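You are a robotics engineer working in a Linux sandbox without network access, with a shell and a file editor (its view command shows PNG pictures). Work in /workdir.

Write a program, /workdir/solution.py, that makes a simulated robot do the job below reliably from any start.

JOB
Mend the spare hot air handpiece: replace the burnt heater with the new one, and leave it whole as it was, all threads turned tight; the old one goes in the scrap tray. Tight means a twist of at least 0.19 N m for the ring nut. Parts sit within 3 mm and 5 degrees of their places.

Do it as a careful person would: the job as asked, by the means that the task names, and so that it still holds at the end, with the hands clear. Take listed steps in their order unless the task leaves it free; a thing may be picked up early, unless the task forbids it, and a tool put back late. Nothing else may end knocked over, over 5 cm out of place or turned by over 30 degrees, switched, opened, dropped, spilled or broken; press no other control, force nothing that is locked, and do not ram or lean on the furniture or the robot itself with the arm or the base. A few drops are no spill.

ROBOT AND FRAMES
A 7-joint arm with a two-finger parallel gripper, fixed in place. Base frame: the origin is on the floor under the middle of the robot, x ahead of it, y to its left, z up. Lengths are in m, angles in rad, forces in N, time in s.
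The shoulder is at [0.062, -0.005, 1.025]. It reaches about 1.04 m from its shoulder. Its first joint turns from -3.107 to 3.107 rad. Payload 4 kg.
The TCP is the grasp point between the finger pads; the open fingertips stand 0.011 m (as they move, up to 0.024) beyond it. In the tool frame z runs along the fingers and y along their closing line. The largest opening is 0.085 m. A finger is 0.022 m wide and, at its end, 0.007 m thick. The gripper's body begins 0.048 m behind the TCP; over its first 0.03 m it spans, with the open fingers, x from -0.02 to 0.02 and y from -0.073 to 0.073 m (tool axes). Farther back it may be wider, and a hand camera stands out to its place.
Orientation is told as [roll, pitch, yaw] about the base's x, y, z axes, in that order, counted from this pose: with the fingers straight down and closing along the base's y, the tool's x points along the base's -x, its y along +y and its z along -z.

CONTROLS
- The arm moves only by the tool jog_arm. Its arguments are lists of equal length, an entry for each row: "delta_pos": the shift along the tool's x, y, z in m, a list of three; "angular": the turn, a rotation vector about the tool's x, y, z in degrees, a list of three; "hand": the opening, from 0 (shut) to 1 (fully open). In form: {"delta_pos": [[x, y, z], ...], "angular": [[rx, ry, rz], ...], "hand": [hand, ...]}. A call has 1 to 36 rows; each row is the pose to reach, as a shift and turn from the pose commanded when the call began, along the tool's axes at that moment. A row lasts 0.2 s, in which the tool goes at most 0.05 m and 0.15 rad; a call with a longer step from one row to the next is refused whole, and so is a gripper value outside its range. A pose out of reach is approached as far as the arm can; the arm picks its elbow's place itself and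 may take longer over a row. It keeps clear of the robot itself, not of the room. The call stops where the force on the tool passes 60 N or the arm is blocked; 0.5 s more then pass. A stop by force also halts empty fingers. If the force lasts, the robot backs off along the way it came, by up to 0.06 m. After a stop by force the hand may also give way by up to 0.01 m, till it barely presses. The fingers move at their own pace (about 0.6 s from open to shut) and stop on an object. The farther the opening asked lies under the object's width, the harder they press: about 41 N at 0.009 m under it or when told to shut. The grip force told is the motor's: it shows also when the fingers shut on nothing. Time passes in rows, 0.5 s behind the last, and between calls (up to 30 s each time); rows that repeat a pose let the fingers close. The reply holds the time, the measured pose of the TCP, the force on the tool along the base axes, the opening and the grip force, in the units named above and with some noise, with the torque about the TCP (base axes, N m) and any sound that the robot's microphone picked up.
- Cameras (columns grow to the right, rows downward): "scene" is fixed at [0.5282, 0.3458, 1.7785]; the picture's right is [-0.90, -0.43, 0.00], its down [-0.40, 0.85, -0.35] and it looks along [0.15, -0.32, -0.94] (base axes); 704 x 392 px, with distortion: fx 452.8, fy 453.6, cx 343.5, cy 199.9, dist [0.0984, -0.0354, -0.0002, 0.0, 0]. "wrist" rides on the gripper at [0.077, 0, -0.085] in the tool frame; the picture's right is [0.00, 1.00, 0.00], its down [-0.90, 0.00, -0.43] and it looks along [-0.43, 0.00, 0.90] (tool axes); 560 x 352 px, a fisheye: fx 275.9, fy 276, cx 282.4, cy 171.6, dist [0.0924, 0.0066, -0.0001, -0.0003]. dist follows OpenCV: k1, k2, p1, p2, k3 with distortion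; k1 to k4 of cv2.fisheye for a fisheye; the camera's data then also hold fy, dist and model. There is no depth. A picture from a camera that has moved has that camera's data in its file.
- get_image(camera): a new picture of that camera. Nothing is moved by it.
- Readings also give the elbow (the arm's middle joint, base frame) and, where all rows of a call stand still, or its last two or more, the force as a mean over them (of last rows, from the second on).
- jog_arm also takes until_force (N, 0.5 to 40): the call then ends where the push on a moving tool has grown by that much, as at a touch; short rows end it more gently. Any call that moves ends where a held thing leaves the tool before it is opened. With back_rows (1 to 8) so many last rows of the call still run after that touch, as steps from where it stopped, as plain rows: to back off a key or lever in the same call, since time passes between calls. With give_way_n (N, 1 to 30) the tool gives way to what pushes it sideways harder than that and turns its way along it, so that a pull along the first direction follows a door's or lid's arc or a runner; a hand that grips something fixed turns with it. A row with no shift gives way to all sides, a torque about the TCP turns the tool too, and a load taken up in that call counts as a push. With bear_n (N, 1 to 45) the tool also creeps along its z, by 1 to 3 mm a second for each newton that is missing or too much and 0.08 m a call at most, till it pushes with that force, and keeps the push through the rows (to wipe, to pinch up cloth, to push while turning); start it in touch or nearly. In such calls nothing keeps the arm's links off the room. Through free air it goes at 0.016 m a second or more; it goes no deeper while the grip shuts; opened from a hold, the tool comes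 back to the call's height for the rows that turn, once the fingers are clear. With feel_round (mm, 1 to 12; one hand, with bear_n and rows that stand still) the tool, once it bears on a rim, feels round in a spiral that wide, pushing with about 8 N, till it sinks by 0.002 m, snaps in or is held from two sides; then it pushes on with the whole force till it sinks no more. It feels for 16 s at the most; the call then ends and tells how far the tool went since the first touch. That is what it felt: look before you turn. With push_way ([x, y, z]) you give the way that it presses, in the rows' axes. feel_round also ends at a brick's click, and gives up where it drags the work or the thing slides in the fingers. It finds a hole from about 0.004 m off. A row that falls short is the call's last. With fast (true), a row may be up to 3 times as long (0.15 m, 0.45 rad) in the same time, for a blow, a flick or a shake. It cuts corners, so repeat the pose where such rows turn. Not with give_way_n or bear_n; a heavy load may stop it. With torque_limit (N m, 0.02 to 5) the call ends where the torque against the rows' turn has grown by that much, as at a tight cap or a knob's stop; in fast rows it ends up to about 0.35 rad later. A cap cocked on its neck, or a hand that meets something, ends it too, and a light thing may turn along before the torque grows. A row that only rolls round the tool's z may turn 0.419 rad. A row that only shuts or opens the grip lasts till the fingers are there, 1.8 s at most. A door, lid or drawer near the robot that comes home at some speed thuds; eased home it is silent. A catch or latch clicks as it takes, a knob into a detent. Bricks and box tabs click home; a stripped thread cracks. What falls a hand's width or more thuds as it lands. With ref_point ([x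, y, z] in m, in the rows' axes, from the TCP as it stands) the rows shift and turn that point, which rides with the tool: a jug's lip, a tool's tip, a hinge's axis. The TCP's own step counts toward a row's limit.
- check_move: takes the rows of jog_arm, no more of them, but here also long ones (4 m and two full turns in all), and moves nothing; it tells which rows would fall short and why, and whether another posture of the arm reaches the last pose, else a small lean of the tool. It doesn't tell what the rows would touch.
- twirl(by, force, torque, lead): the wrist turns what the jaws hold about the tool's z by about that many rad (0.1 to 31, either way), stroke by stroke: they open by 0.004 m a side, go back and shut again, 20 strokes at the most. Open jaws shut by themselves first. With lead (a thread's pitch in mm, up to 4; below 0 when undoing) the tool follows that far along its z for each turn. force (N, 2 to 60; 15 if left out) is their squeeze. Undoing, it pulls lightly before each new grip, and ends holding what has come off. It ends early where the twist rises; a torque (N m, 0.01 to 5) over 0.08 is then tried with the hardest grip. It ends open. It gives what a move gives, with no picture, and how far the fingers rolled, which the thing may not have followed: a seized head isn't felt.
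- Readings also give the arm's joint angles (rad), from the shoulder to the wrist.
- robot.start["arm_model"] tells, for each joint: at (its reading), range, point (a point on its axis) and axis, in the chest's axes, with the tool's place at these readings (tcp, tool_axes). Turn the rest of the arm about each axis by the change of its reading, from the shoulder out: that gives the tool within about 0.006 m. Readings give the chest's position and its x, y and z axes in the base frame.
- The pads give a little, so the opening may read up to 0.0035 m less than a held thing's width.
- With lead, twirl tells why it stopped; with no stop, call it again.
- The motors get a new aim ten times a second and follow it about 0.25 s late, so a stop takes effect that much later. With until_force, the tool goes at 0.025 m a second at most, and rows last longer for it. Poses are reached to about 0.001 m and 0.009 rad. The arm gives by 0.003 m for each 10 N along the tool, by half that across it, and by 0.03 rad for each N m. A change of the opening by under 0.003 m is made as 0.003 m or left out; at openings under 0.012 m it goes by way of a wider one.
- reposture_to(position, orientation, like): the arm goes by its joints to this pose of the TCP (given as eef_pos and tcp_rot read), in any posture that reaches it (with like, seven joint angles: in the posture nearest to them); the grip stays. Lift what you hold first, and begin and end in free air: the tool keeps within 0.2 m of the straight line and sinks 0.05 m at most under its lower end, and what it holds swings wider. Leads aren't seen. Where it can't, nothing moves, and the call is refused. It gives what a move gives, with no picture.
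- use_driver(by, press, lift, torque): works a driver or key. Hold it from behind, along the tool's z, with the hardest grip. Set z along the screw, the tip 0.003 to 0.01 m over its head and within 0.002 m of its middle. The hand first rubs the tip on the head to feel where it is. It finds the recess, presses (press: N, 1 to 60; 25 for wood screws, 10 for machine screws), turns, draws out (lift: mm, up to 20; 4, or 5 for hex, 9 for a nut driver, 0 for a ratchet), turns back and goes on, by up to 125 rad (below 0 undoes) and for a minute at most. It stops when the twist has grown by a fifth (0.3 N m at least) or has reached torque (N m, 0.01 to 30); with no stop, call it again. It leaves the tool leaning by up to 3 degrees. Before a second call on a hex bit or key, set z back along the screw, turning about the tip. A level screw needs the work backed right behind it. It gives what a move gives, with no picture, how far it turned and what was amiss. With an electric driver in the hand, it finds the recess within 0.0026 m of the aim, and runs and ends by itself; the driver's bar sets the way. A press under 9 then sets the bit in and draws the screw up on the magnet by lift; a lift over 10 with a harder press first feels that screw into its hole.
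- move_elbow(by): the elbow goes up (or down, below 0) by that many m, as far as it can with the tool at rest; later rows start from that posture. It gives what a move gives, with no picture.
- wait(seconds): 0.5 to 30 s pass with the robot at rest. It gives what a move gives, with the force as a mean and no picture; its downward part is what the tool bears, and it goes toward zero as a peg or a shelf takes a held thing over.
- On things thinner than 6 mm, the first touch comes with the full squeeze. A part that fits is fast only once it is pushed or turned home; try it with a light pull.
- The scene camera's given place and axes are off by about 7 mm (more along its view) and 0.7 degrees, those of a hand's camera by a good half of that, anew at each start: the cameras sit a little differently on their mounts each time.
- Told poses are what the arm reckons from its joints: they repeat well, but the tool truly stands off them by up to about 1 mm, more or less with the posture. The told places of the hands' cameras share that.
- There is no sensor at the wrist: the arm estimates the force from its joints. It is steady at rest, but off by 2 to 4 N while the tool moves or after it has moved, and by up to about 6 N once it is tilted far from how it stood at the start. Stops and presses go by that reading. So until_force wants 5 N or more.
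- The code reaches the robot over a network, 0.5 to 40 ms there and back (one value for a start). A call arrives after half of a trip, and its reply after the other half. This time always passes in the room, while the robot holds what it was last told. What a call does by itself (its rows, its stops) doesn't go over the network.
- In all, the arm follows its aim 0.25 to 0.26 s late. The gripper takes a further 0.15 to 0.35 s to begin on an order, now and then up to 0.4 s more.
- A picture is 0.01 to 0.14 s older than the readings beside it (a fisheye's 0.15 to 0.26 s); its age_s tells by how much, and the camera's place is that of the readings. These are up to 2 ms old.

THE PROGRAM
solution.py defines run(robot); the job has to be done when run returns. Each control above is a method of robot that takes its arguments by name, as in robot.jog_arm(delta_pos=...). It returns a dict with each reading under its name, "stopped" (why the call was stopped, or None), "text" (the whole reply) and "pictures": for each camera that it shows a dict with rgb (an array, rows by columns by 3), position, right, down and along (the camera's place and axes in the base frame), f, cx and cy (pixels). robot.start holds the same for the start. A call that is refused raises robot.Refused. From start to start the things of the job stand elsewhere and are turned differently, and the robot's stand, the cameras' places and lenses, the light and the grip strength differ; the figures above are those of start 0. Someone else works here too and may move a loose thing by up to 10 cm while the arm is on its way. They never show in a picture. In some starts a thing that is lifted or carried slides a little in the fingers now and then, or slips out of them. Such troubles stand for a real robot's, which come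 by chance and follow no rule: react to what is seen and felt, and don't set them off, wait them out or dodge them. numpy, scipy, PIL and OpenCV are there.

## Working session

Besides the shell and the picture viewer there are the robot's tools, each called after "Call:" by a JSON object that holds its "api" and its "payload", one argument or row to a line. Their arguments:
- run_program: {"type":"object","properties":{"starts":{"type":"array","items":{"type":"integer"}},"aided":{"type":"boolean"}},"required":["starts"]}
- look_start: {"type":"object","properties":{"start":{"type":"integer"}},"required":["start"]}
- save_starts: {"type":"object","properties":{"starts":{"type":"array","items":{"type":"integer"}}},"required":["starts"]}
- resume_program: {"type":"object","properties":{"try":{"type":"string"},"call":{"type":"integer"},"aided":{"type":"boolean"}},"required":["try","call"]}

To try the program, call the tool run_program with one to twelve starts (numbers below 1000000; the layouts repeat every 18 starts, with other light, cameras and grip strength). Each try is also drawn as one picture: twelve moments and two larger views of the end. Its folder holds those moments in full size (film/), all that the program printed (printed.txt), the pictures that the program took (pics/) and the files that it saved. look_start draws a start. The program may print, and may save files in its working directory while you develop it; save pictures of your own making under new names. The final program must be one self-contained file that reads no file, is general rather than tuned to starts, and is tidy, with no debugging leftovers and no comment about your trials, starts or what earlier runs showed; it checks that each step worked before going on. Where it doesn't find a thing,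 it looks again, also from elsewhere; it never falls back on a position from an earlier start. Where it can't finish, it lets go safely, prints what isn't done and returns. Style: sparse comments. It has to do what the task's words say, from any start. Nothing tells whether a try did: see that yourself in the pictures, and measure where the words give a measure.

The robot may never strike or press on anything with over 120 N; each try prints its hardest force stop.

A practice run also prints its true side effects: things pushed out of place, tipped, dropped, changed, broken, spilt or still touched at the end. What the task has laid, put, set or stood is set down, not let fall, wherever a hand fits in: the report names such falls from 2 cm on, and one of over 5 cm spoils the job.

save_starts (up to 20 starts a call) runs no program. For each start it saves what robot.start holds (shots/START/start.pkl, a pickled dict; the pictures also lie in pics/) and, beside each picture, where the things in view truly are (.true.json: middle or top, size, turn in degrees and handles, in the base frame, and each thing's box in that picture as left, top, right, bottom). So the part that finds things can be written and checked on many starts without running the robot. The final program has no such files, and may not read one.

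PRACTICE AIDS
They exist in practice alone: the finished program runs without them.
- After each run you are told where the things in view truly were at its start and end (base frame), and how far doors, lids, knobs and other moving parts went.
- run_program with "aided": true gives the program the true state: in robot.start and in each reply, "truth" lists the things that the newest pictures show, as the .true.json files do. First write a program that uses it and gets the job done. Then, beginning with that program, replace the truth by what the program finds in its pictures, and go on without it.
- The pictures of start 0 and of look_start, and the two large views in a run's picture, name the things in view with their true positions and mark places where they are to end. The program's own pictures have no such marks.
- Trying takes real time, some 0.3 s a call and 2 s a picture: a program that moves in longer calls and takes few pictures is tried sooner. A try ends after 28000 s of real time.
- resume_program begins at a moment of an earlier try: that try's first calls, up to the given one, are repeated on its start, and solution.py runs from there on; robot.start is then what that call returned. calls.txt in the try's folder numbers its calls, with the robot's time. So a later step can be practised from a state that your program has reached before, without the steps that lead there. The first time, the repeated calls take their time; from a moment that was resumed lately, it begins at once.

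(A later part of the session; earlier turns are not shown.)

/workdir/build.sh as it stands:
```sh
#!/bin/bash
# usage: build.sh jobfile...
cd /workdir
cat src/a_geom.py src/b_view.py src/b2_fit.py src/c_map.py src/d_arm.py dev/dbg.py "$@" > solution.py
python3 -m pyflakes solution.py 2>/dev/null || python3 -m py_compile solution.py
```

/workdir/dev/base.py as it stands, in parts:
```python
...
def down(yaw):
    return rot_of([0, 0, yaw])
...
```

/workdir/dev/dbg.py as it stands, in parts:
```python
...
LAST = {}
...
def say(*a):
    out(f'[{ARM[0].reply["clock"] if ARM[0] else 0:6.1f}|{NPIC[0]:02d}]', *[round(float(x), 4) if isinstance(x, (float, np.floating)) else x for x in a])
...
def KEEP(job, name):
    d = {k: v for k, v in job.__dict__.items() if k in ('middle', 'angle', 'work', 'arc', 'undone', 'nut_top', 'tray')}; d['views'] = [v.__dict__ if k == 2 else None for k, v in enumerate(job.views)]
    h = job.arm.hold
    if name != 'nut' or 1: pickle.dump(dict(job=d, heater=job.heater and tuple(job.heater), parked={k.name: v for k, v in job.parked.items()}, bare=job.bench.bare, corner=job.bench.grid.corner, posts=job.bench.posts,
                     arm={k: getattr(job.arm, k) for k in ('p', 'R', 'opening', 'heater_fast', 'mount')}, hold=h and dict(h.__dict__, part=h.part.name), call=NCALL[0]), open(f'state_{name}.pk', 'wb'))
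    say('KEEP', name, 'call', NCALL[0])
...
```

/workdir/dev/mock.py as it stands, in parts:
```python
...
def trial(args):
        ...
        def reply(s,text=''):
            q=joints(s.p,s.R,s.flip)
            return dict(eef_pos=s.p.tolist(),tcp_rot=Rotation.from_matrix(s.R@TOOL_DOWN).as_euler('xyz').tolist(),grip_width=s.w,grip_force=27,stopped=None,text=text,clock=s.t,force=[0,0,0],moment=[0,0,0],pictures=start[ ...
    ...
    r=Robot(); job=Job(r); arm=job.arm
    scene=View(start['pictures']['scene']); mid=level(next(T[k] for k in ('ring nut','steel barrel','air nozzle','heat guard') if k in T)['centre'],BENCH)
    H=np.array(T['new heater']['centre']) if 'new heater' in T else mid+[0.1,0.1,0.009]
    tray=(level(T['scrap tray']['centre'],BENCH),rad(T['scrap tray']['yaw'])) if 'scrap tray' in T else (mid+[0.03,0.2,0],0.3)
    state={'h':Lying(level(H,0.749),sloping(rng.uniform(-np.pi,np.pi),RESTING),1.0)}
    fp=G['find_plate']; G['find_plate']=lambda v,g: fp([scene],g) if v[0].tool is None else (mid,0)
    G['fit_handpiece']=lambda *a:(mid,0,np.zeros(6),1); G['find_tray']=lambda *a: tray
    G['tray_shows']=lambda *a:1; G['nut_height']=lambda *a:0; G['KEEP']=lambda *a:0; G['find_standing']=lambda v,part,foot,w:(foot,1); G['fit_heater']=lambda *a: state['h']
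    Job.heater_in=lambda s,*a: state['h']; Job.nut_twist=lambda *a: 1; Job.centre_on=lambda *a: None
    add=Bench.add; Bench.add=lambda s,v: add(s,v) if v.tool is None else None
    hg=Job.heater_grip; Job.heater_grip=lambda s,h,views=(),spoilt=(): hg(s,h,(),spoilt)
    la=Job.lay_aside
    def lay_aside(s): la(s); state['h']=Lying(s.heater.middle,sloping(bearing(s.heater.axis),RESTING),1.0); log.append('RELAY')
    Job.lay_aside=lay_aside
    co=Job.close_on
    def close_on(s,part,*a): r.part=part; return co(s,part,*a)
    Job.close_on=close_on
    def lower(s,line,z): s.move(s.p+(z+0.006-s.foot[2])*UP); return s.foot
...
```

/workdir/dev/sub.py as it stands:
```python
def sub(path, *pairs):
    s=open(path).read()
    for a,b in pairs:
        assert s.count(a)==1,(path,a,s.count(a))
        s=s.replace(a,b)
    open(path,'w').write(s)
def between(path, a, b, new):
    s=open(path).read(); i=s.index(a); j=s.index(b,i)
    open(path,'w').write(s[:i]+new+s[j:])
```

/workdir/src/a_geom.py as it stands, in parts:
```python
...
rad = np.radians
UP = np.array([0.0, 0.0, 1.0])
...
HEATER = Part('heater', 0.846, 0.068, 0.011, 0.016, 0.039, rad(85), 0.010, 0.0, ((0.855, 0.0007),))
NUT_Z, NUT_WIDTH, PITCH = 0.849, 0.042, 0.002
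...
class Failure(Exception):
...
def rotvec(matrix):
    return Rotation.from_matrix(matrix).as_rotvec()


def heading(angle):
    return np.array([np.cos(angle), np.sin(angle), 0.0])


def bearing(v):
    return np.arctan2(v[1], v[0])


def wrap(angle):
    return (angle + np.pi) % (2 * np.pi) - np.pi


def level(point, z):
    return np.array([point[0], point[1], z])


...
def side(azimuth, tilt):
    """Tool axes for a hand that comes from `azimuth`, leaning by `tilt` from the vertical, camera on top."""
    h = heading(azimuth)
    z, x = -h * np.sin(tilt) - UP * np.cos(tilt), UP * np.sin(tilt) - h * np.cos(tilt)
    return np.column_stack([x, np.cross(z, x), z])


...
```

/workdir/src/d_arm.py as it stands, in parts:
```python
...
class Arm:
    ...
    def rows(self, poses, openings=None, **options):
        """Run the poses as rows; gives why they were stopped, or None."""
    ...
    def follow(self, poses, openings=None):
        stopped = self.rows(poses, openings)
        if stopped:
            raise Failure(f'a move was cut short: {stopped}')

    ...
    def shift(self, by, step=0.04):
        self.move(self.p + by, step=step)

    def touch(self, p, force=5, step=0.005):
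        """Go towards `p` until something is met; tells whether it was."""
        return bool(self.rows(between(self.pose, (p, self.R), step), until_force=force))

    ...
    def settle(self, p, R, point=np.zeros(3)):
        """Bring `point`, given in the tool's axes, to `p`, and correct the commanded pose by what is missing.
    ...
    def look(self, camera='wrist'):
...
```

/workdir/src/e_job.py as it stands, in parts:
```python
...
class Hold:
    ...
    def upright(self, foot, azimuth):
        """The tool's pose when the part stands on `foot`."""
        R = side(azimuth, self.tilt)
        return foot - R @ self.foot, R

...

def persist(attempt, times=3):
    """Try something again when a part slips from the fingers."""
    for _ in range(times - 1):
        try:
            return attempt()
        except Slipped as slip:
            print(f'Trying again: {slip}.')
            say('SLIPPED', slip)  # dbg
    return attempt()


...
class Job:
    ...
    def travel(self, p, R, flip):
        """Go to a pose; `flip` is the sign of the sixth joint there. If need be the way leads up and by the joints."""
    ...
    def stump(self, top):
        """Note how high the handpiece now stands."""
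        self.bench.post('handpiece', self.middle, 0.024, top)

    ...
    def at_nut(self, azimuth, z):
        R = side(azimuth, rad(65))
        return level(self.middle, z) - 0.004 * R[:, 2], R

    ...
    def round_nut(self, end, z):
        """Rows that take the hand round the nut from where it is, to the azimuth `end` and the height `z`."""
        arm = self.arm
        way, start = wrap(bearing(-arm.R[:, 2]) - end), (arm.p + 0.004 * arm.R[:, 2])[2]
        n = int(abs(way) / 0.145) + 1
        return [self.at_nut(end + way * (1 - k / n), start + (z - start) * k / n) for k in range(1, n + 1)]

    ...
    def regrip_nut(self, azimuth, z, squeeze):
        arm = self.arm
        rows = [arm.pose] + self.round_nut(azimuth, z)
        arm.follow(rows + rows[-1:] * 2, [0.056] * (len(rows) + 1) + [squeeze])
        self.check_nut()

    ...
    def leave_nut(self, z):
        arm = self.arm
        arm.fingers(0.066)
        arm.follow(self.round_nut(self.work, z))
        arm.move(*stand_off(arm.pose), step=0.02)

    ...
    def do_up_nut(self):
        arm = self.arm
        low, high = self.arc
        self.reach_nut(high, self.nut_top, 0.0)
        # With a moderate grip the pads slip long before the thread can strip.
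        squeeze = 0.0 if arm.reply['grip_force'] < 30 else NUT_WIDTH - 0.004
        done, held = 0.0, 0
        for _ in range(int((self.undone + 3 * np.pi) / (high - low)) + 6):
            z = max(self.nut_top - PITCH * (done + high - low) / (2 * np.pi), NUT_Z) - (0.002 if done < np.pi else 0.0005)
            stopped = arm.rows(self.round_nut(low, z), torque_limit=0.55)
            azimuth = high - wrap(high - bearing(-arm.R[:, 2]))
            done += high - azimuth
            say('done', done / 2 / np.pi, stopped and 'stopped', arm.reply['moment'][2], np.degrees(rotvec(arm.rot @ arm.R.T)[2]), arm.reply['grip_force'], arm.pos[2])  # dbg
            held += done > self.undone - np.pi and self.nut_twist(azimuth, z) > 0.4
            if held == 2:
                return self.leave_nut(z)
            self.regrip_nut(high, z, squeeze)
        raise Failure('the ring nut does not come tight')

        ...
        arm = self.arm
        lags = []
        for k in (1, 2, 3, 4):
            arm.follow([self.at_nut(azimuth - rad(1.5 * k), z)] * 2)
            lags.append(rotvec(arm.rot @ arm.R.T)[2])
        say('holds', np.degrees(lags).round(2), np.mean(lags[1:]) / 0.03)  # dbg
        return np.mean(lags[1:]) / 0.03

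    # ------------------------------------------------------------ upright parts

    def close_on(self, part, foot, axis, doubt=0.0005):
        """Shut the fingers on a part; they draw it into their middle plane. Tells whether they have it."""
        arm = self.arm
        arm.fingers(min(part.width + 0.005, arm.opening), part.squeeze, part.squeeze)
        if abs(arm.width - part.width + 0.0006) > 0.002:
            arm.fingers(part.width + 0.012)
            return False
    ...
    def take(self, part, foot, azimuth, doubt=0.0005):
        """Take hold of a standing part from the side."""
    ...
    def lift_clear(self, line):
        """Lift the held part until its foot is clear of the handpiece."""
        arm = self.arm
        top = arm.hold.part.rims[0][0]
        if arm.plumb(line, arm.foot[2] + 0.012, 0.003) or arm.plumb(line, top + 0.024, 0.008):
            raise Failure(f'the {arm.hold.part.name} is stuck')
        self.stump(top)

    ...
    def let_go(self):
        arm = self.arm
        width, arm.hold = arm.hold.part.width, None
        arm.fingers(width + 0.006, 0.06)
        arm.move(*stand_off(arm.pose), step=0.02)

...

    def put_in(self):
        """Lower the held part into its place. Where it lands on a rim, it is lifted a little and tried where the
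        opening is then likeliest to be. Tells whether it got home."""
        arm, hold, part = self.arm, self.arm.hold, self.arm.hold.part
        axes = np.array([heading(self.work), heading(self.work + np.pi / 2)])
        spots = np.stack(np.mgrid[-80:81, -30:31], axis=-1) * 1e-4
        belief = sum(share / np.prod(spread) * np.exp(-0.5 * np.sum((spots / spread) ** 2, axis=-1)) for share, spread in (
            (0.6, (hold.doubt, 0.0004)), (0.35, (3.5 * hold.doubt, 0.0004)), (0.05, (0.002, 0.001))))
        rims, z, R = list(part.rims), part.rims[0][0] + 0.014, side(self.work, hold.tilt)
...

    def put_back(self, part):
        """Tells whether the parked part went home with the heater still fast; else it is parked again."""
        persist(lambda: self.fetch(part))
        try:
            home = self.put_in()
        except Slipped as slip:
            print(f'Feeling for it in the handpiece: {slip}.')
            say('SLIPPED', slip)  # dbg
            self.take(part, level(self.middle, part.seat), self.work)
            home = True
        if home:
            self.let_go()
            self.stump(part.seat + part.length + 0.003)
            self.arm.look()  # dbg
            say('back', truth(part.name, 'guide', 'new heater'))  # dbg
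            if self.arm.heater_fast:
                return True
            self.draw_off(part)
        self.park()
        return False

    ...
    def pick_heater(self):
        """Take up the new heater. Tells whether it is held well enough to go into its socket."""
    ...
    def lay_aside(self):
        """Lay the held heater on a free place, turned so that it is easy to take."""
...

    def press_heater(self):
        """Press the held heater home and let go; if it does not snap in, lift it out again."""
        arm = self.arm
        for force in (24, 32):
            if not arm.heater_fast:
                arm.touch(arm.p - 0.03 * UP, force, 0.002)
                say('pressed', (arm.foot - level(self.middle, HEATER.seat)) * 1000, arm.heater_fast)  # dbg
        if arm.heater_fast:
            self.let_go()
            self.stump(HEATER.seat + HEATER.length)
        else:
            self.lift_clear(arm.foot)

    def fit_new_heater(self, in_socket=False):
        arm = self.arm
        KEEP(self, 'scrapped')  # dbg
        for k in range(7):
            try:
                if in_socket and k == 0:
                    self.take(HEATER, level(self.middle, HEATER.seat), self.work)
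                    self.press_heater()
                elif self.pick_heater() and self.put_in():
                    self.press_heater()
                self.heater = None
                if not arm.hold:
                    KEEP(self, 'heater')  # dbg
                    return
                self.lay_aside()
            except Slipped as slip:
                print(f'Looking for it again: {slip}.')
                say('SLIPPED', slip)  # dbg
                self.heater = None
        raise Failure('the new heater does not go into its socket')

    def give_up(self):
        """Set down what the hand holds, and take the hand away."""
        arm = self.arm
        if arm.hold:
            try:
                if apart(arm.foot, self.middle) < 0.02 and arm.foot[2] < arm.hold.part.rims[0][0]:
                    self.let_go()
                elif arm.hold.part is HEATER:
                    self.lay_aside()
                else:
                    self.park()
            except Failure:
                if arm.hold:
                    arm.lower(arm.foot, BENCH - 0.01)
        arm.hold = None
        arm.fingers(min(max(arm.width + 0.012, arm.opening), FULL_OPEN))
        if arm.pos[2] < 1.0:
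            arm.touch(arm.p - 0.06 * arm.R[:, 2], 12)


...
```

```bash
cd /workdir; for s in 67 70; do echo "-- $s"; sed -n '/scrapped/,/KEEP barrel/p' runs/033_start$s/log.txt | grep -v "study\|fits\|posture\|\] grip\|KEEP" | sed 's/np.float..//g' | cut -c1-125 ; done
```

```text
-- 67
[ 271.0|19] at heater [-0.4744 -0.8205 -0.3135] [0.1, 0.2, 1.2]
[ 273.5|20] held pick_heater new heater [-1.7 -0.5 -0.1] tilt 0.3 0.0155
[ 276.2|21] held pick_heater new heater [-1.7 -0.6 -0.8] tilt 0.4 0.0155
[ 276.2|21] hold 0.0361 0.0039 85.0497
[ 296.3|21] laid [-0.      0.0005  0.0037]
[ 314.0|23] at heater [ 0.1083  0.4548 -0.2307] [-0.3, 1.3, 2.0]
[ 316.6|24] SLID pick_heater new heater [-3.  -0.2  0.2] tilt 0.3 0.0155
[ 319.3|25] SLID pick_heater new heater [-2.5 -0.5  0.2] tilt 0.3 0.0155
[ 319.3|25] hold 0.0425 0.0072 85.1228
[ 335.0|26] SLID put_in new heater [-6.1 -0.3  1. ] tilt -0.1 0.0152
[ 339.4|26] hop [0. 0.] [ -0.0066  -0.0424 859.6441] False
[ 343.6|26] hop [1. 0.] [  0.3969   0.0504 853.3756] False
[ 351.2|26] hop [-1.1  0. ] [ -1.1983   0.0097 853.4584] False
[ 359.8|26] hop [1.4 0. ] [  0.9364  -0.0564 853.3273] False
[ 368.4|26] hop [2. 0.] [  1.2728  -0.1092 853.7623] False
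[ 374.2|26] hop [-2.2 -0. ] [ -2.3262   0.0856 853.6091] False
[ 382.7|26] hop [2.4 0. ] [  1.9427   0.1259 853.7448] False
[ 389.6|26] hop [-0.7  0.1] [ -1.7317  -0.082  853.7936] False
[ 399.2|26] hop [-0.5  0.2] [ -1.001    0.2778 853.4928] False
[ 408.6|26] hop [ 3.2 -0. ] [  3.0764   0.2729 853.61  ] False
[ 418.1|26] hop [-0.4 -0.6] [ -1.409   -0.4563 853.293 ] False
[ 427.5|26] hop [-3.6  0. ] [ -3.9933  -0.4179 853.5617] False
[ 435.2|26] hop [-0.2 -0.6] [ -0.3104  -0.3506 853.3609] False
[ 442.9|26] hop [4.3 0. ] [  3.7775   0.0832 854.0614] False
[ 450.6|26] hop [-0.   0.8] [ -0.4629   0.399  853.4115] False
[ 457.3|26] hop [-3.2  0.2] [ -3.0806  -0.2376 853.9089] False
[ 466.7|26] hop [ 5. -0.] [  4.4163   0.2273 854.2757] False
[ 472.4|26] hop [-5.1  0.1] [ -5.1539  -0.0114 853.9084] False
[ 479.2|26] hop [0.8 0.8] [  0.4232   0.3181 853.3609] False
[ 488.6|26] hop [ 2.3 -0.5] [  1.5251  -0.13   853.6793] False
[ 497.2|26] hop [ 2.6 -0.6] [  1.6679  -0.3303 853.6757] False
[ 504.8|26] hop [ 5.6 -0. ] [  4.7102   0.069  853.7927] False
[ 513.1|26] hop [ 2.8 -0.6] [  2.1439  -0.1432 853.6585] False
[ 519.9|26] hop [6. 0.] [  5.3261   0.0438 853.5974] False
[ 541.9|26] laid [-0.0022  0.0025  0.004 ]
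[ 559.0|28] at heater [-0.4431 -0.3574 -0.3324] [0.3, 1.5, 0.3]
[ 561.7|29] SLID pick_heater new heater [-2.2 -0.1 -0.8] tilt 0.2 0.0152
[ 564.3|30] SLID pick_heater new heater [-2.  -0.7  0.2] tilt -0.8 0.0152
[ 564.3|30] hold 0.0426 0.0073 84.9643
[ 580.1|31] SLID put_in new heater [-3.5 -0.2  0.7] tilt -0.1 0.0152
[ 589.3|31] hop [0. 0.] [  0.5266  -0.2302 856.5766] False
[ 595.0|31] hop [-0.6 -0. ] [ -0.1984  -0.0664 857.7448] False
[ 599.0|31] hop [-1.2 -0. ] [ -0.0784  -0.1065 857.3789] False
[ 608.4|31] hop [-1.3  0. ] [ -0.9598  -0.0259 857.9273] False
[ 613.7|31] hop [1.5 0.1] [  1.0155   0.0997 850.7109] False
[ 620.4|31] hop [-2. -0.] [ -2.2528   0.113  850.927 ] False
[ 629.1|31] hop [ 2.1 -0. ] [  1.8151   0.1933 850.8435] False
[ 639.3|31] hop [ 3. -0.] [  1.8627   0.0618 850.811 ] False
[ 650.2|31] hop [ 3.2 -0. ] [  1.9144  -0.1012 850.8166] False
[ 660.4|31] hop [-1.4 -0. ] [ -2.3777   0.4764 850.8116] False
[ 669.8|31] hop [3.3 0. ] [  2.539    0.4346 850.9116] False
[ 679.1|31] hop [-1.4 -0.3] [ -2.3666  -0.2833 852.9266] False
[ 687.8|31] hop [-1.   0.5] [ -1.3975   0.2979 850.9636] False
[ 697.2|31] hop [ 3.8 -0. ] [  2.984    0.2482 851.2267] False
[ 702.0|31] hop [-3.9 -0. ] [ -3.861    0.3403 851.0448] False
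[ 708.7|31] hop [-0.   0.7] [  0.3847   0.3525 850.8622] False
[ 718.2|31] hop [4.3 0. ] [  3.2607  -0.0276 851.1948] False
[ 725.8|31] hop [ 4.6 -0. ] [  3.4886  -0.0031 851.3602] False
[ 731.7|31] hop [ 4.8 -0. ] [  3.7205  -0.0617 851.2944] False
[ 738.4|31] hop [-1.  -0.7] [ -0.9187  -0.3714 850.8612] False
[ 746.0|31] hop [5.1 0. ] [  4.2305   0.0006 851.3663] False
[ 750.8|31] hop [-5.  -0.1] [ -4.852    0.0994 851.4133] False
[ 757.5|31] hop [-0.5  0.9] [ -0.2977   0.698  850.8637] False
[ 766.0|31] hop [5.5 0. ] [  4.9713   0.026  851.6612] False
[ 787.8|31] laid [-0.0014  0.0017  0.0042]
[ 804.2|33] at heater [-0.241   0.1032  0.4681] [1.3, 1.3, 1.7]
[ 806.7|34] SLID pick_heater new heater [-2.4  0.2  0.2] tilt 0.2 0.0155
[ 809.6|35] SLID pick_heater new heater [-2.3 -0.  -0.5] tilt 3.3 0.0152
[ 809.6|35] hold 0.0425 0.0064 84.9604
[ 825.5|36] SLID put_in new heater [-0.7 -0.1  0.5] tilt 2.9 0.0152
[ 832.1|36] hop [0. 0.] [ -1.2703   0.216  848.1038] False
   !! 837.3 heard: snap [0.6538, 0.0629, 0.8885] 0.0155
[ 837.3|36] pressed [ 0.2503 -0.6946  0.4125] True
[ 843.4|37] fetch sleeve 0.13 [ 0.0833 -0.1833 -0.    ] 0.9409 mica sleeve [0.606, -0.171, 0.771] 0
[ 846.6|38] fetch sleeve 0 [ 0.1294 -0.1294 -0.    ] 0.9963 mica sleeve [0.606, -0.171, 0.771] 0
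[ 853.6|39] held take mica sleeve [0.5 0.3 0.7] tilt -0.1 0.0208
[ 858.7|40] held put_in mica sleeve [-0.3 -0.1  0.2] tilt -0.2 0.0208
[ 867.1|40] hop [0. 0.] [ -0.017    0.4194 858.1832] True
[ 874.4|41] back mica sleeve [0.666, 0.049, 0.89] 0; air guide [0.666, 0.05, 0.923] 0; new heater [0.665, 0.049, 0.88] 0
[ 877.4|42] fetch barrel 0.13 [ 1.6229 -1.8057 -0.    ] 0.8256 steel barrel [0.526, 0.03, 0.791] 0
[ 880.2|43] fetch barrel 0 [ 0.3429 -0.0762  0.    ] 0.8469 steel barrel [0.526, 0.03, 0.791] 0
[ 885.6|44] held take steel barrel [-0.  -0.7  0.5] tilt -0.3 0.0248
[ 890.6|45] held put_in steel barrel [-0.2  0.4 -0. ] tilt -0.1 0.0248
   !! 895.0 heard: pop [0.6628, 0.0521, 0.9956] 0.0248
   !! 895.7 heard: snap [0.6628, 0.0523, 0.9932] 0.0248
[ 902.4|45] hop [0. 0.] [  0.1972  -0.1444 844.8177] True
[ 909.0|46] back steel barrel [0.665, 0.049, 0.896] 0; new heater [0.665, 0.049, 0.88] 0
-- 70
[ 272.7|19] at heater [-0.1039 -0.3218 -0.1548] [0.8, 2.3, 1.5]
[ 275.2|20] held pick_heater new heater [0.  0.8 0.3] tilt 0.2 0.0156
[ 277.9|21] held pick_heater new heater [-0.3  1.1  0.1] tilt 0.2 0.0156
[ 277.9|21] hold 0.0333 0.003 94.9963
[ 291.0|21] laid [0.0001 0.     0.0003]
[ 308.6|23] at heater [-0.2253  0.1131 -0.137 ] [1.7, 1.4, 2.1]
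[ 311.4|24] held pick_heater new heater [ 0.2 -0.9  0.1] tilt 0.2 0.0156
[ 314.2|25] held pick_heater new heater [ 0.5  0.3 -0.6] tilt 0.2 0.0156
[ 314.2|25] hold 0.0426 0.0069 84.7694
[ 331.3|26] SLID put_in new heater [ 0.1 -0.2  1.8] tilt 3.9 0.0151
[ 337.4|26] hop [0. 0.] [  0.4096  -0.0469 847.3519] False
   !! 340.9 heard: snap [0.6555, -0.0061, 0.8879] 0.0156
[ 340.9|26] pressed [-0.0128  0.4716 -0.2763] True
[ 347.2|27] fetch sleeve 0.13 [ 0.704 -0.656 -0.   ] 0.9092 mica sleeve [0.525, -0.02, 0.771] 0
[ 350.1|28] fetch sleeve 0 [-0.0242  0.1818 -0.    ] 0.9856 mica sleeve [0.525, -0.02, 0.771] 0
[ 358.4|29] held take mica sleeve [ 0.5  0.7 -0.2] tilt -0.1 0.0203
[ 363.4|30] held put_in mica sleeve [ 0.  -0.3  0.1] tilt -0.4 0.0203
[ 373.0|30] hop [0. 0.] [  0.3408  -0.0205 857.8829] True
[ 377.9|31] back mica sleeve [0.665, -0.022, 0.89] 0; air guide [0.666, -0.021, 0.923] 0; new heater [0.665, -0.022, 0.88] 0
[ 380.8|32] fetch barrel 0.13 [ 0.9556 -1.6148 -0.    ] 0.826 steel barrel [0.565, -0.102, 0.791] 0
[ 383.7|33] fetch barrel 0 [0.1   0.175 0.   ] 0.8792 steel barrel [0.565, -0.102, 0.791] 0
[ 391.3|34] held take steel barrel [ 0.1 -0.1 -1.6] tilt 1.0 0.0239
[ 396.3|35] SLID put_in steel barrel [ 0.6  0.3 -1.9] tilt -0.1 0.0239
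   !! 402.8 heard: pop [0.6631, -0.019, 0.9958] 0.0239
   !! 403.5 heard: snap [0.6629, -0.0182, 0.9959] 0.0239
[ 404.3|35] hop [0. 0.] [ -0.659    0.3326 920.1118] True
[ 411.2|35] hop [0.1 0. ] [ -0.7689   0.173  920.5075] True
[ 415.2|35] hop [ 0.2 -0. ] [  0.6943   0.5495 920.708 ] True
   !! 421.6 heard: pop [0.6636, -0.0189, 0.9962] 0.0239
   !! 422.4 heard: snap [0.6636, -0.019, 0.996] 0.0239
[ 423.1|35] hop [ 0.1 -0.1] [ -0.6188   0.3414 920.5001] True
[ 431.0|35] hop [ 0.2 -0.2] [ -0.3819   0.0949 920.2918] True
[ 436.0|35] hop [ 0.3 -0.2] [  0.2551   0.1595 920.3918] True
   !! 443.9 heard: pop [0.6629, -0.016, 0.9407] 0.0239
[ 446.7|35] hop [ 0.2 -0.5] [  1.2368  -0.4675 857.4074] False
[ 452.4|35] hop [ 0.3 -0.4] [ -0.2697   0.059  844.7074] False
[ 461.4|36] back steel barrel [0.666, -0.021, 0.896] 0; new heater [0.665, -0.022, 0.88] 0
[ 468.7|37] held take steel barrel [-0.   0.4 -0.8] tilt -0.0 0.0239
[ 477.5|38] held attempt steel barrel [ 0.2  0.2 -0.5] tilt -0.0 0.0239
[ 477.5|38] park [ 0.5654 -0.1016  0.74  ] 125.0
[ 482.1|39] held park steel barrel [-0.7  0.6 -0.5] tilt -0.2 0.0239
[ 486.3|39] stands [ 0.5662 -0.1022  0.7413] [ 0.5661 -0.102   0.7413] [-0.3, 2.7, 4.0]
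[ 490.5|40] parked [-0.3556  0.2667  0.    ] 0.8652 steel barrel [0.565, -0.101, 0.791] 0
[ 496.6|41] held take mica sleeve [0.4 0.3 0.1] tilt 0.0 0.02
[ 502.9|42] held attempt mica sleeve [-0.   0.4 -0.2] tilt 0.0 0.02
[ 502.9|42] park [ 0.5254 -0.0216  0.74  ] 125.0
[ 506.6|43] held park mica sleeve [-0.1 -0.2 -1.3] tilt -0.3 0.02
[ 510.8|43] stands [ 0.526  -0.0207  0.7403] [ 0.5256 -0.021   0.7403] [0.5, 0.9, 3.0]
[ 515.0|44] parked [-0.0308  0.4923 -0.    ] 0.993 mica sleeve [0.525, -0.02, 0.771] 0
[ 523.1|45] held take new heater [-0.   0.6  0.1] tilt -0.1 0.0151
   !! 525.7 heard: snap [0.6604, -0.0135, 0.8851] 0.0151
[ 525.7|45] pressed [ 0.5892 -0.5335 -0.0087] True
[ 532.0|46] fetch sleeve 0.13 [ 0.4429 -0.2857 -0.    ] 0.9047 mica sleeve [0.525, -0.02, 0.771] 0
[ 534.9|47] fetch sleeve 0 [ 0.1939  0.3273 -0.    ] 0.9831 mica sleeve [0.525, -0.02, 0.771] 0
[ 542.0|48] held take mica sleeve [ 0.5 -0.1 -1.3] tilt -0.2 0.02
[ 547.0|49] held put_in mica sleeve [0.2 0.2 0.3] tilt -0.3 0.02
[ 555.8|49] hop [0. 0.] [ -0.0746  -0.3551 857.5784] True
[ 561.7|50] back mica sleeve [0.665, -0.021, 0.89] 0; air guide [0.665, -0.022, 0.923] 0; new heater [0.665, -0.022, 0.88] 0
[ 564.5|51] fetch barrel 0.13 [ 0.687  -2.0348  0.    ] 0.8309 steel barrel [0.565, -0.101, 0.791] 0
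[ 567.4|52] fetch barrel 0 [-0.7636  0.5636  0.    ] 0.857 steel barrel [0.565, -0.101, 0.791] 0
[ 574.5|53] held take steel barrel [-0.   0.5 -1.3] tilt -0.0 0.0244
[ 579.6|54] held put_in steel barrel [ 0.6 -0.1 -0.6] tilt -0.1 0.0239
[ 591.0|54] hop [0. 0.] [ -0.4337  -0.2085 844.7079] True
[ 595.8|55] back steel barrel [0.666, -0.021, 0.896] 0; new heater [0.665, -0.022, 0.88] 0
```

```bash
cd /workdir && python3 - <<'E'
exec(open('dev/sub.py').read())
between('src/e_job.py','    def put_in(self):','    def put_back(self, part):','''    def hover(self):
        """Bring the held part over the handpiece. Gives the search for its opening."""
        arm, hold = self.arm, self.arm.hold
        self.travel(*hold.upright(level(self.middle, hold.part.rims[0][0] + 0.028), self.work), -1)
        arm.look()  # dbg
        return Hunt(self.middle, self.work, hold.doubt)

    def land(self, hunt, z):
        """Lower the held part from the height `z` where the opening is likeliest. Gives where it comes to rest."""
        arm, hold, spot = self.arm, self.arm.hold, hunt.likeliest()
        arm.settle(level(spot, z), side(self.work, hold.tilt), hold.foot)
        foot = arm.lower(spot, hold.part.seat - 0.006)
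        say('hop', (hunt.axes @ (spot - self.middle) * 1000).round(2), foot is not None and np.r_[hunt.axes @ (foot - self.middle), foot[2]] * 1000, arm.heater_fast)  # dbg
        return foot

    def slide_on(self):
        """Lower the held sleeve or barrel to its seat, lifting it a little and trying again wherever it lands on
        a rim. Tells whether it got home."""
        arm, part = self.arm, self.arm.hold.part
        hunt, rims, z = self.hover(), list(part.rims), part.rims[0][0] + 0.014
        for _ in range(14):
            foot = self.land(hunt, z)
            if foot is None:
                break
            while rims and foot[2] < rims[0][0] - 0.0045:
                hunt.passed(foot, rims.pop(0)[1])
            if not rims and foot[2] < part.seat + 0.006:
                arm.settle(level(hunt.likeliest(), foot[2] + 0.0007), side(self.work, arm.hold.tilt), arm.hold.foot)
                return True
            hunt.missed(foot, rims[0][1] if rims else 0.0005)
            z = foot[2] + 0.0025
            arm.shift(0.003 * UP)
        self.lift_clear(arm.foot)
        return False

''')
sub('src/e_job.py',
("            home = self.put_in()","            home = self.slide_on()"),
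('''def persist(''','''class Hunt:
    """What is known of where a held part must be lowered to meet its opening. A part slides in the fingers mostly
    towards the hand or away from it."""

    def __init__(self, middle, azimuth, doubt):
        self.middle, self.axes = middle, np.array([heading(azimuth), heading(azimuth + np.pi / 2)])
        self.spots = np.stack(np.mgrid[-80:81, -30:31], axis=-1) * 1e-4
        kinds = (0.6, (doubt, 0.0004)), (0.35, (3.5 * doubt, 0.0004)), (0.05, (0.002, 0.001))
        self.chance = sum(share / np.prod(spread) * np.exp(-0.5 * np.sum((self.spots / spread) ** 2, axis=-1))
                          for share, spread in kinds)

    def likeliest(self):
        return self.middle + self.spots.reshape(-1, 2)[ndimage.gaussian_filter(self.chance, 3.5).argmax()] @ self.axes

    def within(self, foot, radius):
        return special.expit((radius - np.linalg.norm(self.spots - self.axes @ (foot - self.middle), axis=-1)) / 0.00017)

    def passed(self, foot, play):
        self.chance *= 0.002 + self.within(foot, play + 0.0007)

    def missed(self, foot, play):
        self.chance = ndimage.gaussian_filter(self.chance * (1 - 0.9 * self.within(foot, play)), 1)


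def persist('''))
between('src/e_job.py','    def press_heater(self):','    def give_up(self):','''    def press_heater(self):
        """Tells whether the held heater snaps in when it is pressed down."""
        arm = self.arm
        for force in (24, 32):
            if not arm.heater_fast:
                arm.touch(arm.p - 0.02 * UP, force, 0.002)
                say('pressed', (arm.foot - level(self.middle, HEATER.seat)) * 1000, arm.heater_fast)  # dbg
        return arm.heater_fast

    def plug_in(self):
        """Feel for the socket with the held heater, and press wherever its pin sinks below the rim."""
        arm, (rim, play) = self.arm, HEATER.rims[0]
        hunt, z, sunk, presses = self.hover(), rim + 0.014, rim - 0.0015, 0
        for _ in range(20):
            foot = self.land(hunt, z)
            if foot is None or presses == 3:
                break
            if arm.heater_fast or foot[2] < sunk:
                if self.press_heater():
                    return
                sunk, presses = foot[2] - 0.002, presses + 1
            sunk = max(sunk, foot[2] - 0.004)
            hunt.missed(foot, play)
            z = max(foot[2] + 0.0025, min(foot[2], rim) + 0.0095)
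            arm.shift((z - arm.foot[2]) * UP, 0.008)

    def fit_new_heater(self, in_socket=False):
        arm = self.arm
        KEEP(self, 'scrapped')  # dbg
        for k in range(8):
            try:
                if in_socket and k == 0:
                    self.take(HEATER, level(self.middle, HEATER.seat), self.work)
                    self.press_heater()
                elif self.pick_heater():
                    self.plug_in()
                else:
                    self.lay_aside()
                    continue
                self.heater = None
                if arm.heater_fast:
                    self.let_go()
                    KEEP(self, 'heater')  # dbg
                    return self.stump(HEATER.seat + HEATER.length)
                self.lift_clear(arm.foot)
                self.lay_aside()
            except Slipped as slip:
                print(f'Looking for it again: {slip}.')
                say('SLIPPED', slip)  # dbg
                self.heater = None
        raise Failure('the new heater does not go into its socket')

''')
E
./build.sh src/e_job.py && python3 dev/mock.py 0 0 14 | cut -c1-120; for s in 61 62 68 64 65 69 71 72 80 86; do echo "-- $s hops $(grep -c hop runs/033_start$s/log.txt) pops $(grep -c 'heard: pop' runs/033_start$s/log.txt) holds $(grep holds runs/033_start$s/log.txt | awk '{printf "%.2f ", $NF}') $(grep '\] end' runs/033_start$s/log.txt | cut -c12-28) $(grep '\] hold ' runs/033_start$s/log.txt | cut -c17-31 | tr '\n' '|')"; done; grep -h "!!" runs/033*/log.txt | grep -v "heard: pop\|heard: snap\|stopped" | cut -c12-110 | sed 's/[0-9.]\+/N/g' | sort | uniq -c | sort -rn | head
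```

```text
0 0 ok t 335 cpu 2 least -0.03 flips 4 relay 0 r 0.83  grip (95, -10, np.float64(0.0)) 0.027 0.041  grip (95, -10, np.fl
14 14 ok t 371 cpu 3 least -0.02 flips 4 relay 1 r 0.70  grip (95, 15, np.float64(0.0)) 0.027 0.035  grip (95, 15, np.fl
-- 61 hops 3 pops 1 holds 0.03 0.08 0.66 0.65   end -0.0012 True  0.0389 0.0021 | 0.0425 0.0071 |
-- 62 hops 4 pops 2 holds -0.01 0.03 0.55 0.50   end -0.0002 True  0.0422 0.012 8| 0.043 0.0072 8|
-- 68 hops 3 pops 1 holds 0.14 0.23 0.68 0.80   end -0.0006 True  0.0546 0.0029 | 0.0425 0.0072 |
-- 64 hops 4 pops 1 holds 0.11 0.19 0.34 0.56 0.40   end -0.0001 True  0.0412 0.002 9| 0.0412 0.0081 |
-- 65 hops 3 pops 1 holds 0.09 0.14 0.38 0.49 1.13   end -0.0001 True  0.0417 0.0078 |
-- 69 hops 3 pops 1 holds 0.12 -0.02 0.49 0.71   end 0.0002 True   0.0425 0.0069 |
-- 71 hops 3 pops 1 holds -0.10 -0.04 0.83 0.78   end -0.0003 True  0.0426 0.0062 |
-- 72 hops 3 pops 1 holds 0.05 0.48 0.63   end -0.0001 True  0.061 0.0057 8| 0.0427 0.0068 |
-- 80 hops 3 pops 1 holds 0.20 0.26 0.40 0.26 0.21 0.75 0.31 0.21 0.17 0.61   end -0.0002 True  0.0416 0.0112 | 0.0423 0.007 8|
-- 86 hops 3 pops 1 holds -0.01 0.01 0.51 0.42   end -0.0007 True  0.0431 0.0075 |
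```

```bash
cd /workdir && for s in 80 86 64; do grep "\] done\|holds" runs/033_start$s/log.txt | tail -$([ $s = 80 ] && echo 22 || echo 8) | cut -c1-100; grep undone runs/033_start$s/log.txt | tail -1; done; grep "nut_twist" runs/033_start80/replies.txt | tail -12 | cut -d' ' -f1,2,4- | cut -c1-200
```

```text
[ 504.1|36] done 2.2917 None 0.23 0.0936 17.8 0.8522
[ 511.2|36] done 2.5 None 0.6 0.2084 17.6 0.8516
[ 518.4|36] done 2.7083 None 0.38 0.154 17.1 0.8512
[ 522.0|36] holds [ 0.07  0.58 -0.02  0.49] 0.2039
[ 529.5|36] done 2.9167 None 0.25 0.3613 16.9 0.8507
[ 533.1|36] holds [0.26 0.44 0.46 0.42] 0.2557
[ 540.7|36] done 3.125 None 0.87 0.6093 19.4 0.8507
[ 544.4|36] holds [0.51 0.69 0.51 0.85] 0.3984
[ 551.0|36] done 3.2371 stopped 0.25 0.0 19.9 0.8511
[ 554.6|36] holds [0.52 0.35 0.47 0.53] 0.2617
[ 562.8|36] done 3.4455 None 0.6 0.3228 17.9 0.8505
[ 567.1|36] holds [0.72 0.4  0.3  0.38] 0.208
[ 573.9|36] done 3.529 stopped 0.69 0.0 20.6 0.8502
[ 577.6|36] holds [1.01 1.26 1.28 1.34] 0.7514
[ 582.6|36] done 3.5717 stopped 0.32 0.0 17.2 0.8501
[ 586.7|36] holds [0.41 0.37 0.62 0.62] 0.3121
[ 593.3|36] done 3.7801 None 0.5 0.4782 18.5 0.8509
[ 597.5|36] holds [0.36 0.25 0.39 0.46] 0.2122
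[ 604.7|36] done 3.9884 None 0.42 0.181 18.0 0.8511
[ 608.9|36] holds [0.4  0.41 0.19 0.26] 0.1664
[ 615.5|36] done 4.0942 stopped 0.34 0.0 18.8 0.8508
[ 619.2|36] holds [0.99 0.99 1.   1.16] 0.6115
[ 159.5|05] undone 3.125 risen 0.0038 35.7
[ 476.0|32] done 2.7222 None 0.18 -0.1599 21.2 0.8507
[ 479.7|32] holds [ 0.37 -0.07  0.05 -0.05] -0.0133
[ 486.5|32] done 2.9167 None 0.02 -0.2258 17.4 0.8504
[ 490.9|32] holds [-0.25 -0.01 -0.05  0.13] 0.0141
[ 498.0|32] done 3.1111 None 0.46 0.4864 17.5 0.8507
[ 501.7|32] holds [0.66 0.95 0.79 0.88] 0.5089
[ 509.1|32] done 3.3056 None 0.27 0.4612 17.0 0.8511
[ 512.8|32] holds [0.57 0.88 0.62 0.69] 0.4238
[ 166.7|05] undone 3.1111 risen 0.0033 36.8
[ 535.6|36] done 2.9167 None -0.19 0.0775 20.5 0.8503
[ 540.0|36] holds [0.16 0.27 0.39 0.29] 0.1853
[ 547.4|36] done 3.125 None 0.07 0.6309 19.1 0.8516
[ 551.1|36] holds [0.43 0.64 0.76 0.33] 0.3354
[ 557.9|36] done 3.1486 stopped 0.08 0.0 19.9 0.8511
[ 561.6|36] holds [0.68 0.9  1.09 0.9 ] 0.5604
[ 568.0|36] done 3.3569 None 0.02 0.7829 18.8 0.8504
[ 571.7|36] holds [0.75 0.64 0.68 0.76] 0.4044
[ 161.3|05] undone 3.125 risen 0.0036 30.4
335 594.2 [631.3 -54.4 850.9] cmd [631.4 -54.2 850.2] F [-4.4, -2.4, 1.9] M [-0.06, -0.06, 0.74] 0.0425 17.6 q [0.34, 1.269, 0.016, 0.869, -2.25, -1.735, 0.827] 
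336 595.1 [631.6 -53.9 850.8] cmd [631.5 -54.2 850.2] F [-5.0, -2.6, 3.2] M [0.04, -0.17, 0.75] 0.0418 17.8 q [0.335, 1.286, 0.017, 0.822, -2.26, -1.766, 0.838] 
337 596.0 [631.6 -54.4 850.8] cmd [631.6 -54.2 850.2] F [-5.6, -0.5, 3.6] M [0.02, -0.1, 0.7] 0.0418 17.3 q [0.328, 1.302, 0.019, 0.782, -2.269, -1.794, 0.848] 
338 597.5 [631.8 -54.  850.8] cmd [631.7 -54.2 850.2] F [-5.3, -4.2, 1.7] M [0.07, -0.16, 0.64] 0.0415 20.7 q [0.323, 1.323, 0.021, 0.733, -2.278, -1.827, 0.86] 
341 605.6 [631.3 -55.1 851.1] cmd [631.4 -54.2 850.2] F [-2.2, -3.0, 2.0] M [-0.17, 0.2, 0.4] 0.0425 17.7 q [0.342, 1.269, 0.021, 0.869, -2.251, -1.735, 0.829] 
342 606.5 [631.4 -54.5 851.1] cmd [631.5 -54.2 850.2] F [-4.6, -3.5, 3.5] M [-0.01, -0.11, 0.67] 0.0418 17.2 q [0.337, 1.285, 0.023, 0.827, -2.262, -1.763, 0.836] 
343 608.0 [631.6 -54.2 851.1] cmd [631.6 -54.2 850.2] F [-4.5, -1.4, 1.6] M [-0.34, 0.0, 0.57] 0.0418 21.0 q [0.33, 1.307, 0.024, 0.775, -2.272, -1.799, 0.848] 
344 608.9 [632.1 -53.7 850.8] cmd [631.7 -54.2 850.2] F [-4.5, -2.8, 2.9] M [0.0, -0.03, 0.65] 0.0415 20.3 q [0.326, 1.325, 0.026, 0.73, -2.281, -1.827, 0.859] 
347 616.4 [629.6 -54.9 850.8] cmd [629.6 -55.  850.8] F [-2.6, -3.9, 3.0] M [0.19, 0.12, 0.74] 0.0428 18.4 q [0.436, 0.974, 0.033, 1.7, -1.766, -1.15, 0.518] 
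348 617.3 [629.5 -54.5 850.7] cmd [629.2 -54.4 850.2] F [-1.8, -3.8, 1.5] M [-0.13, -0.01, 0.64] 0.0428 18.4 q [0.435, 0.984, 0.03, 1.67, -1.796, -1.171, 0.534] 
349 618.3 [629.3 -54.3 850.8] cmd [629.3 -54.4 850.2] F [-2.1, -3.0, 0.7] M [-0.3, -0.16, 0.83] 0.0425 19.1 q [0.433, 0.991, 0.026, 1.641, -1.827, -1.19, 0.555] 
350 619.2 [629.2 -53.8 850.7] cmd [629.4 -54.4 850.2] F [-0.5, -1.1, 1.2] M [-0.3, -0.12, 0.57] 0.0425 18.2 q [0.431, 1.0, 0.024, 1.616, -1.852, -1.208, 0.567] 
```

```bash
cd /workdir && python3 - <<'E'
exec(open('dev/sub.py').read())
between('src/e_job.py','        done, held = 0.0, 0\n','    # ------------------------------------------------------------ upright parts','''        done, held, loose, z = 0.0, 0, [], self.nut_top
        for stroke in range(int((self.undone + 3 * np.pi) / (high - low)) + 6):
            if stroke in (3, 4):
                loose.append(self.nut_twist(high, z))
            elif stroke > 4 and done > self.undone - np.pi:
                held += self.nut_twist(high, z) - np.mean(loose) > 0.28
                say('twist', LAST['tw'] - np.mean(loose))  # dbg
                if held == 2:
                    return self.leave_nut(z)
            z = max(self.nut_top - PITCH * (done + high - low) / (2 * np.pi), NUT_Z) - (0.002 if done < np.pi else 0.0005)
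            stopped = arm.rows(self.round_nut(low, z), torque_limit=0.55)
            done += wrap(high - bearing(-arm.R[:, 2]))
            say('done', done / 2 / np.pi, stopped and 'stopped', arm.reply['moment'][2], np.degrees(rotvec(arm.rot @ arm.R.T)[2]), arm.reply['grip_force'], arm.pos[2])  # dbg
            self.regrip_nut(high, z, squeeze)
        raise Failure('the ring nut does not come tight')

    def nut_twist(self, azimuth, z):
        """The twist over a few degrees of turning, told by the moment and by how far the arm gives."""
        arm = self.arm
        felt = []
        for k in range(1, 6):
            arm.follow([self.at_nut(azimuth - rad(1.5 * k), z)] * 2)
            felt.append((arm.reply['moment'][2], rotvec(arm.rot @ arm.R.T)[2] / 0.03))
        say('holds', np.array(felt).T.round(2).tolist()); LAST['tw'] = np.mean(felt[1:])  # dbg
        return np.mean(felt[1:])

''')
sub('dev/mock.py',("Job.nut_twist=lambda *a: 1","tw=[]; LAST['tw']=0; Job.nut_twist=lambda *a: tw.append(1) or float(len(tw)>2)"))
E
./build.sh src/e_job.py && python3 dev/mock.py 0 0 14 | cut -c1-120
```

```text
0 0 ok t 339 cpu 3 least -0.03 flips 4 relay 0 r 0.83  grip (95, -10, np.float64(0.0)) 0.027 0.041  grip (95, -10, np.fl
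14 14 ok t 373 cpu 3 least -0.02 flips 4 relay 1 r 0.70  grip (95, 15, np.float64(0.0)) 0.027 0.035  grip (95, 15, np.fl
```

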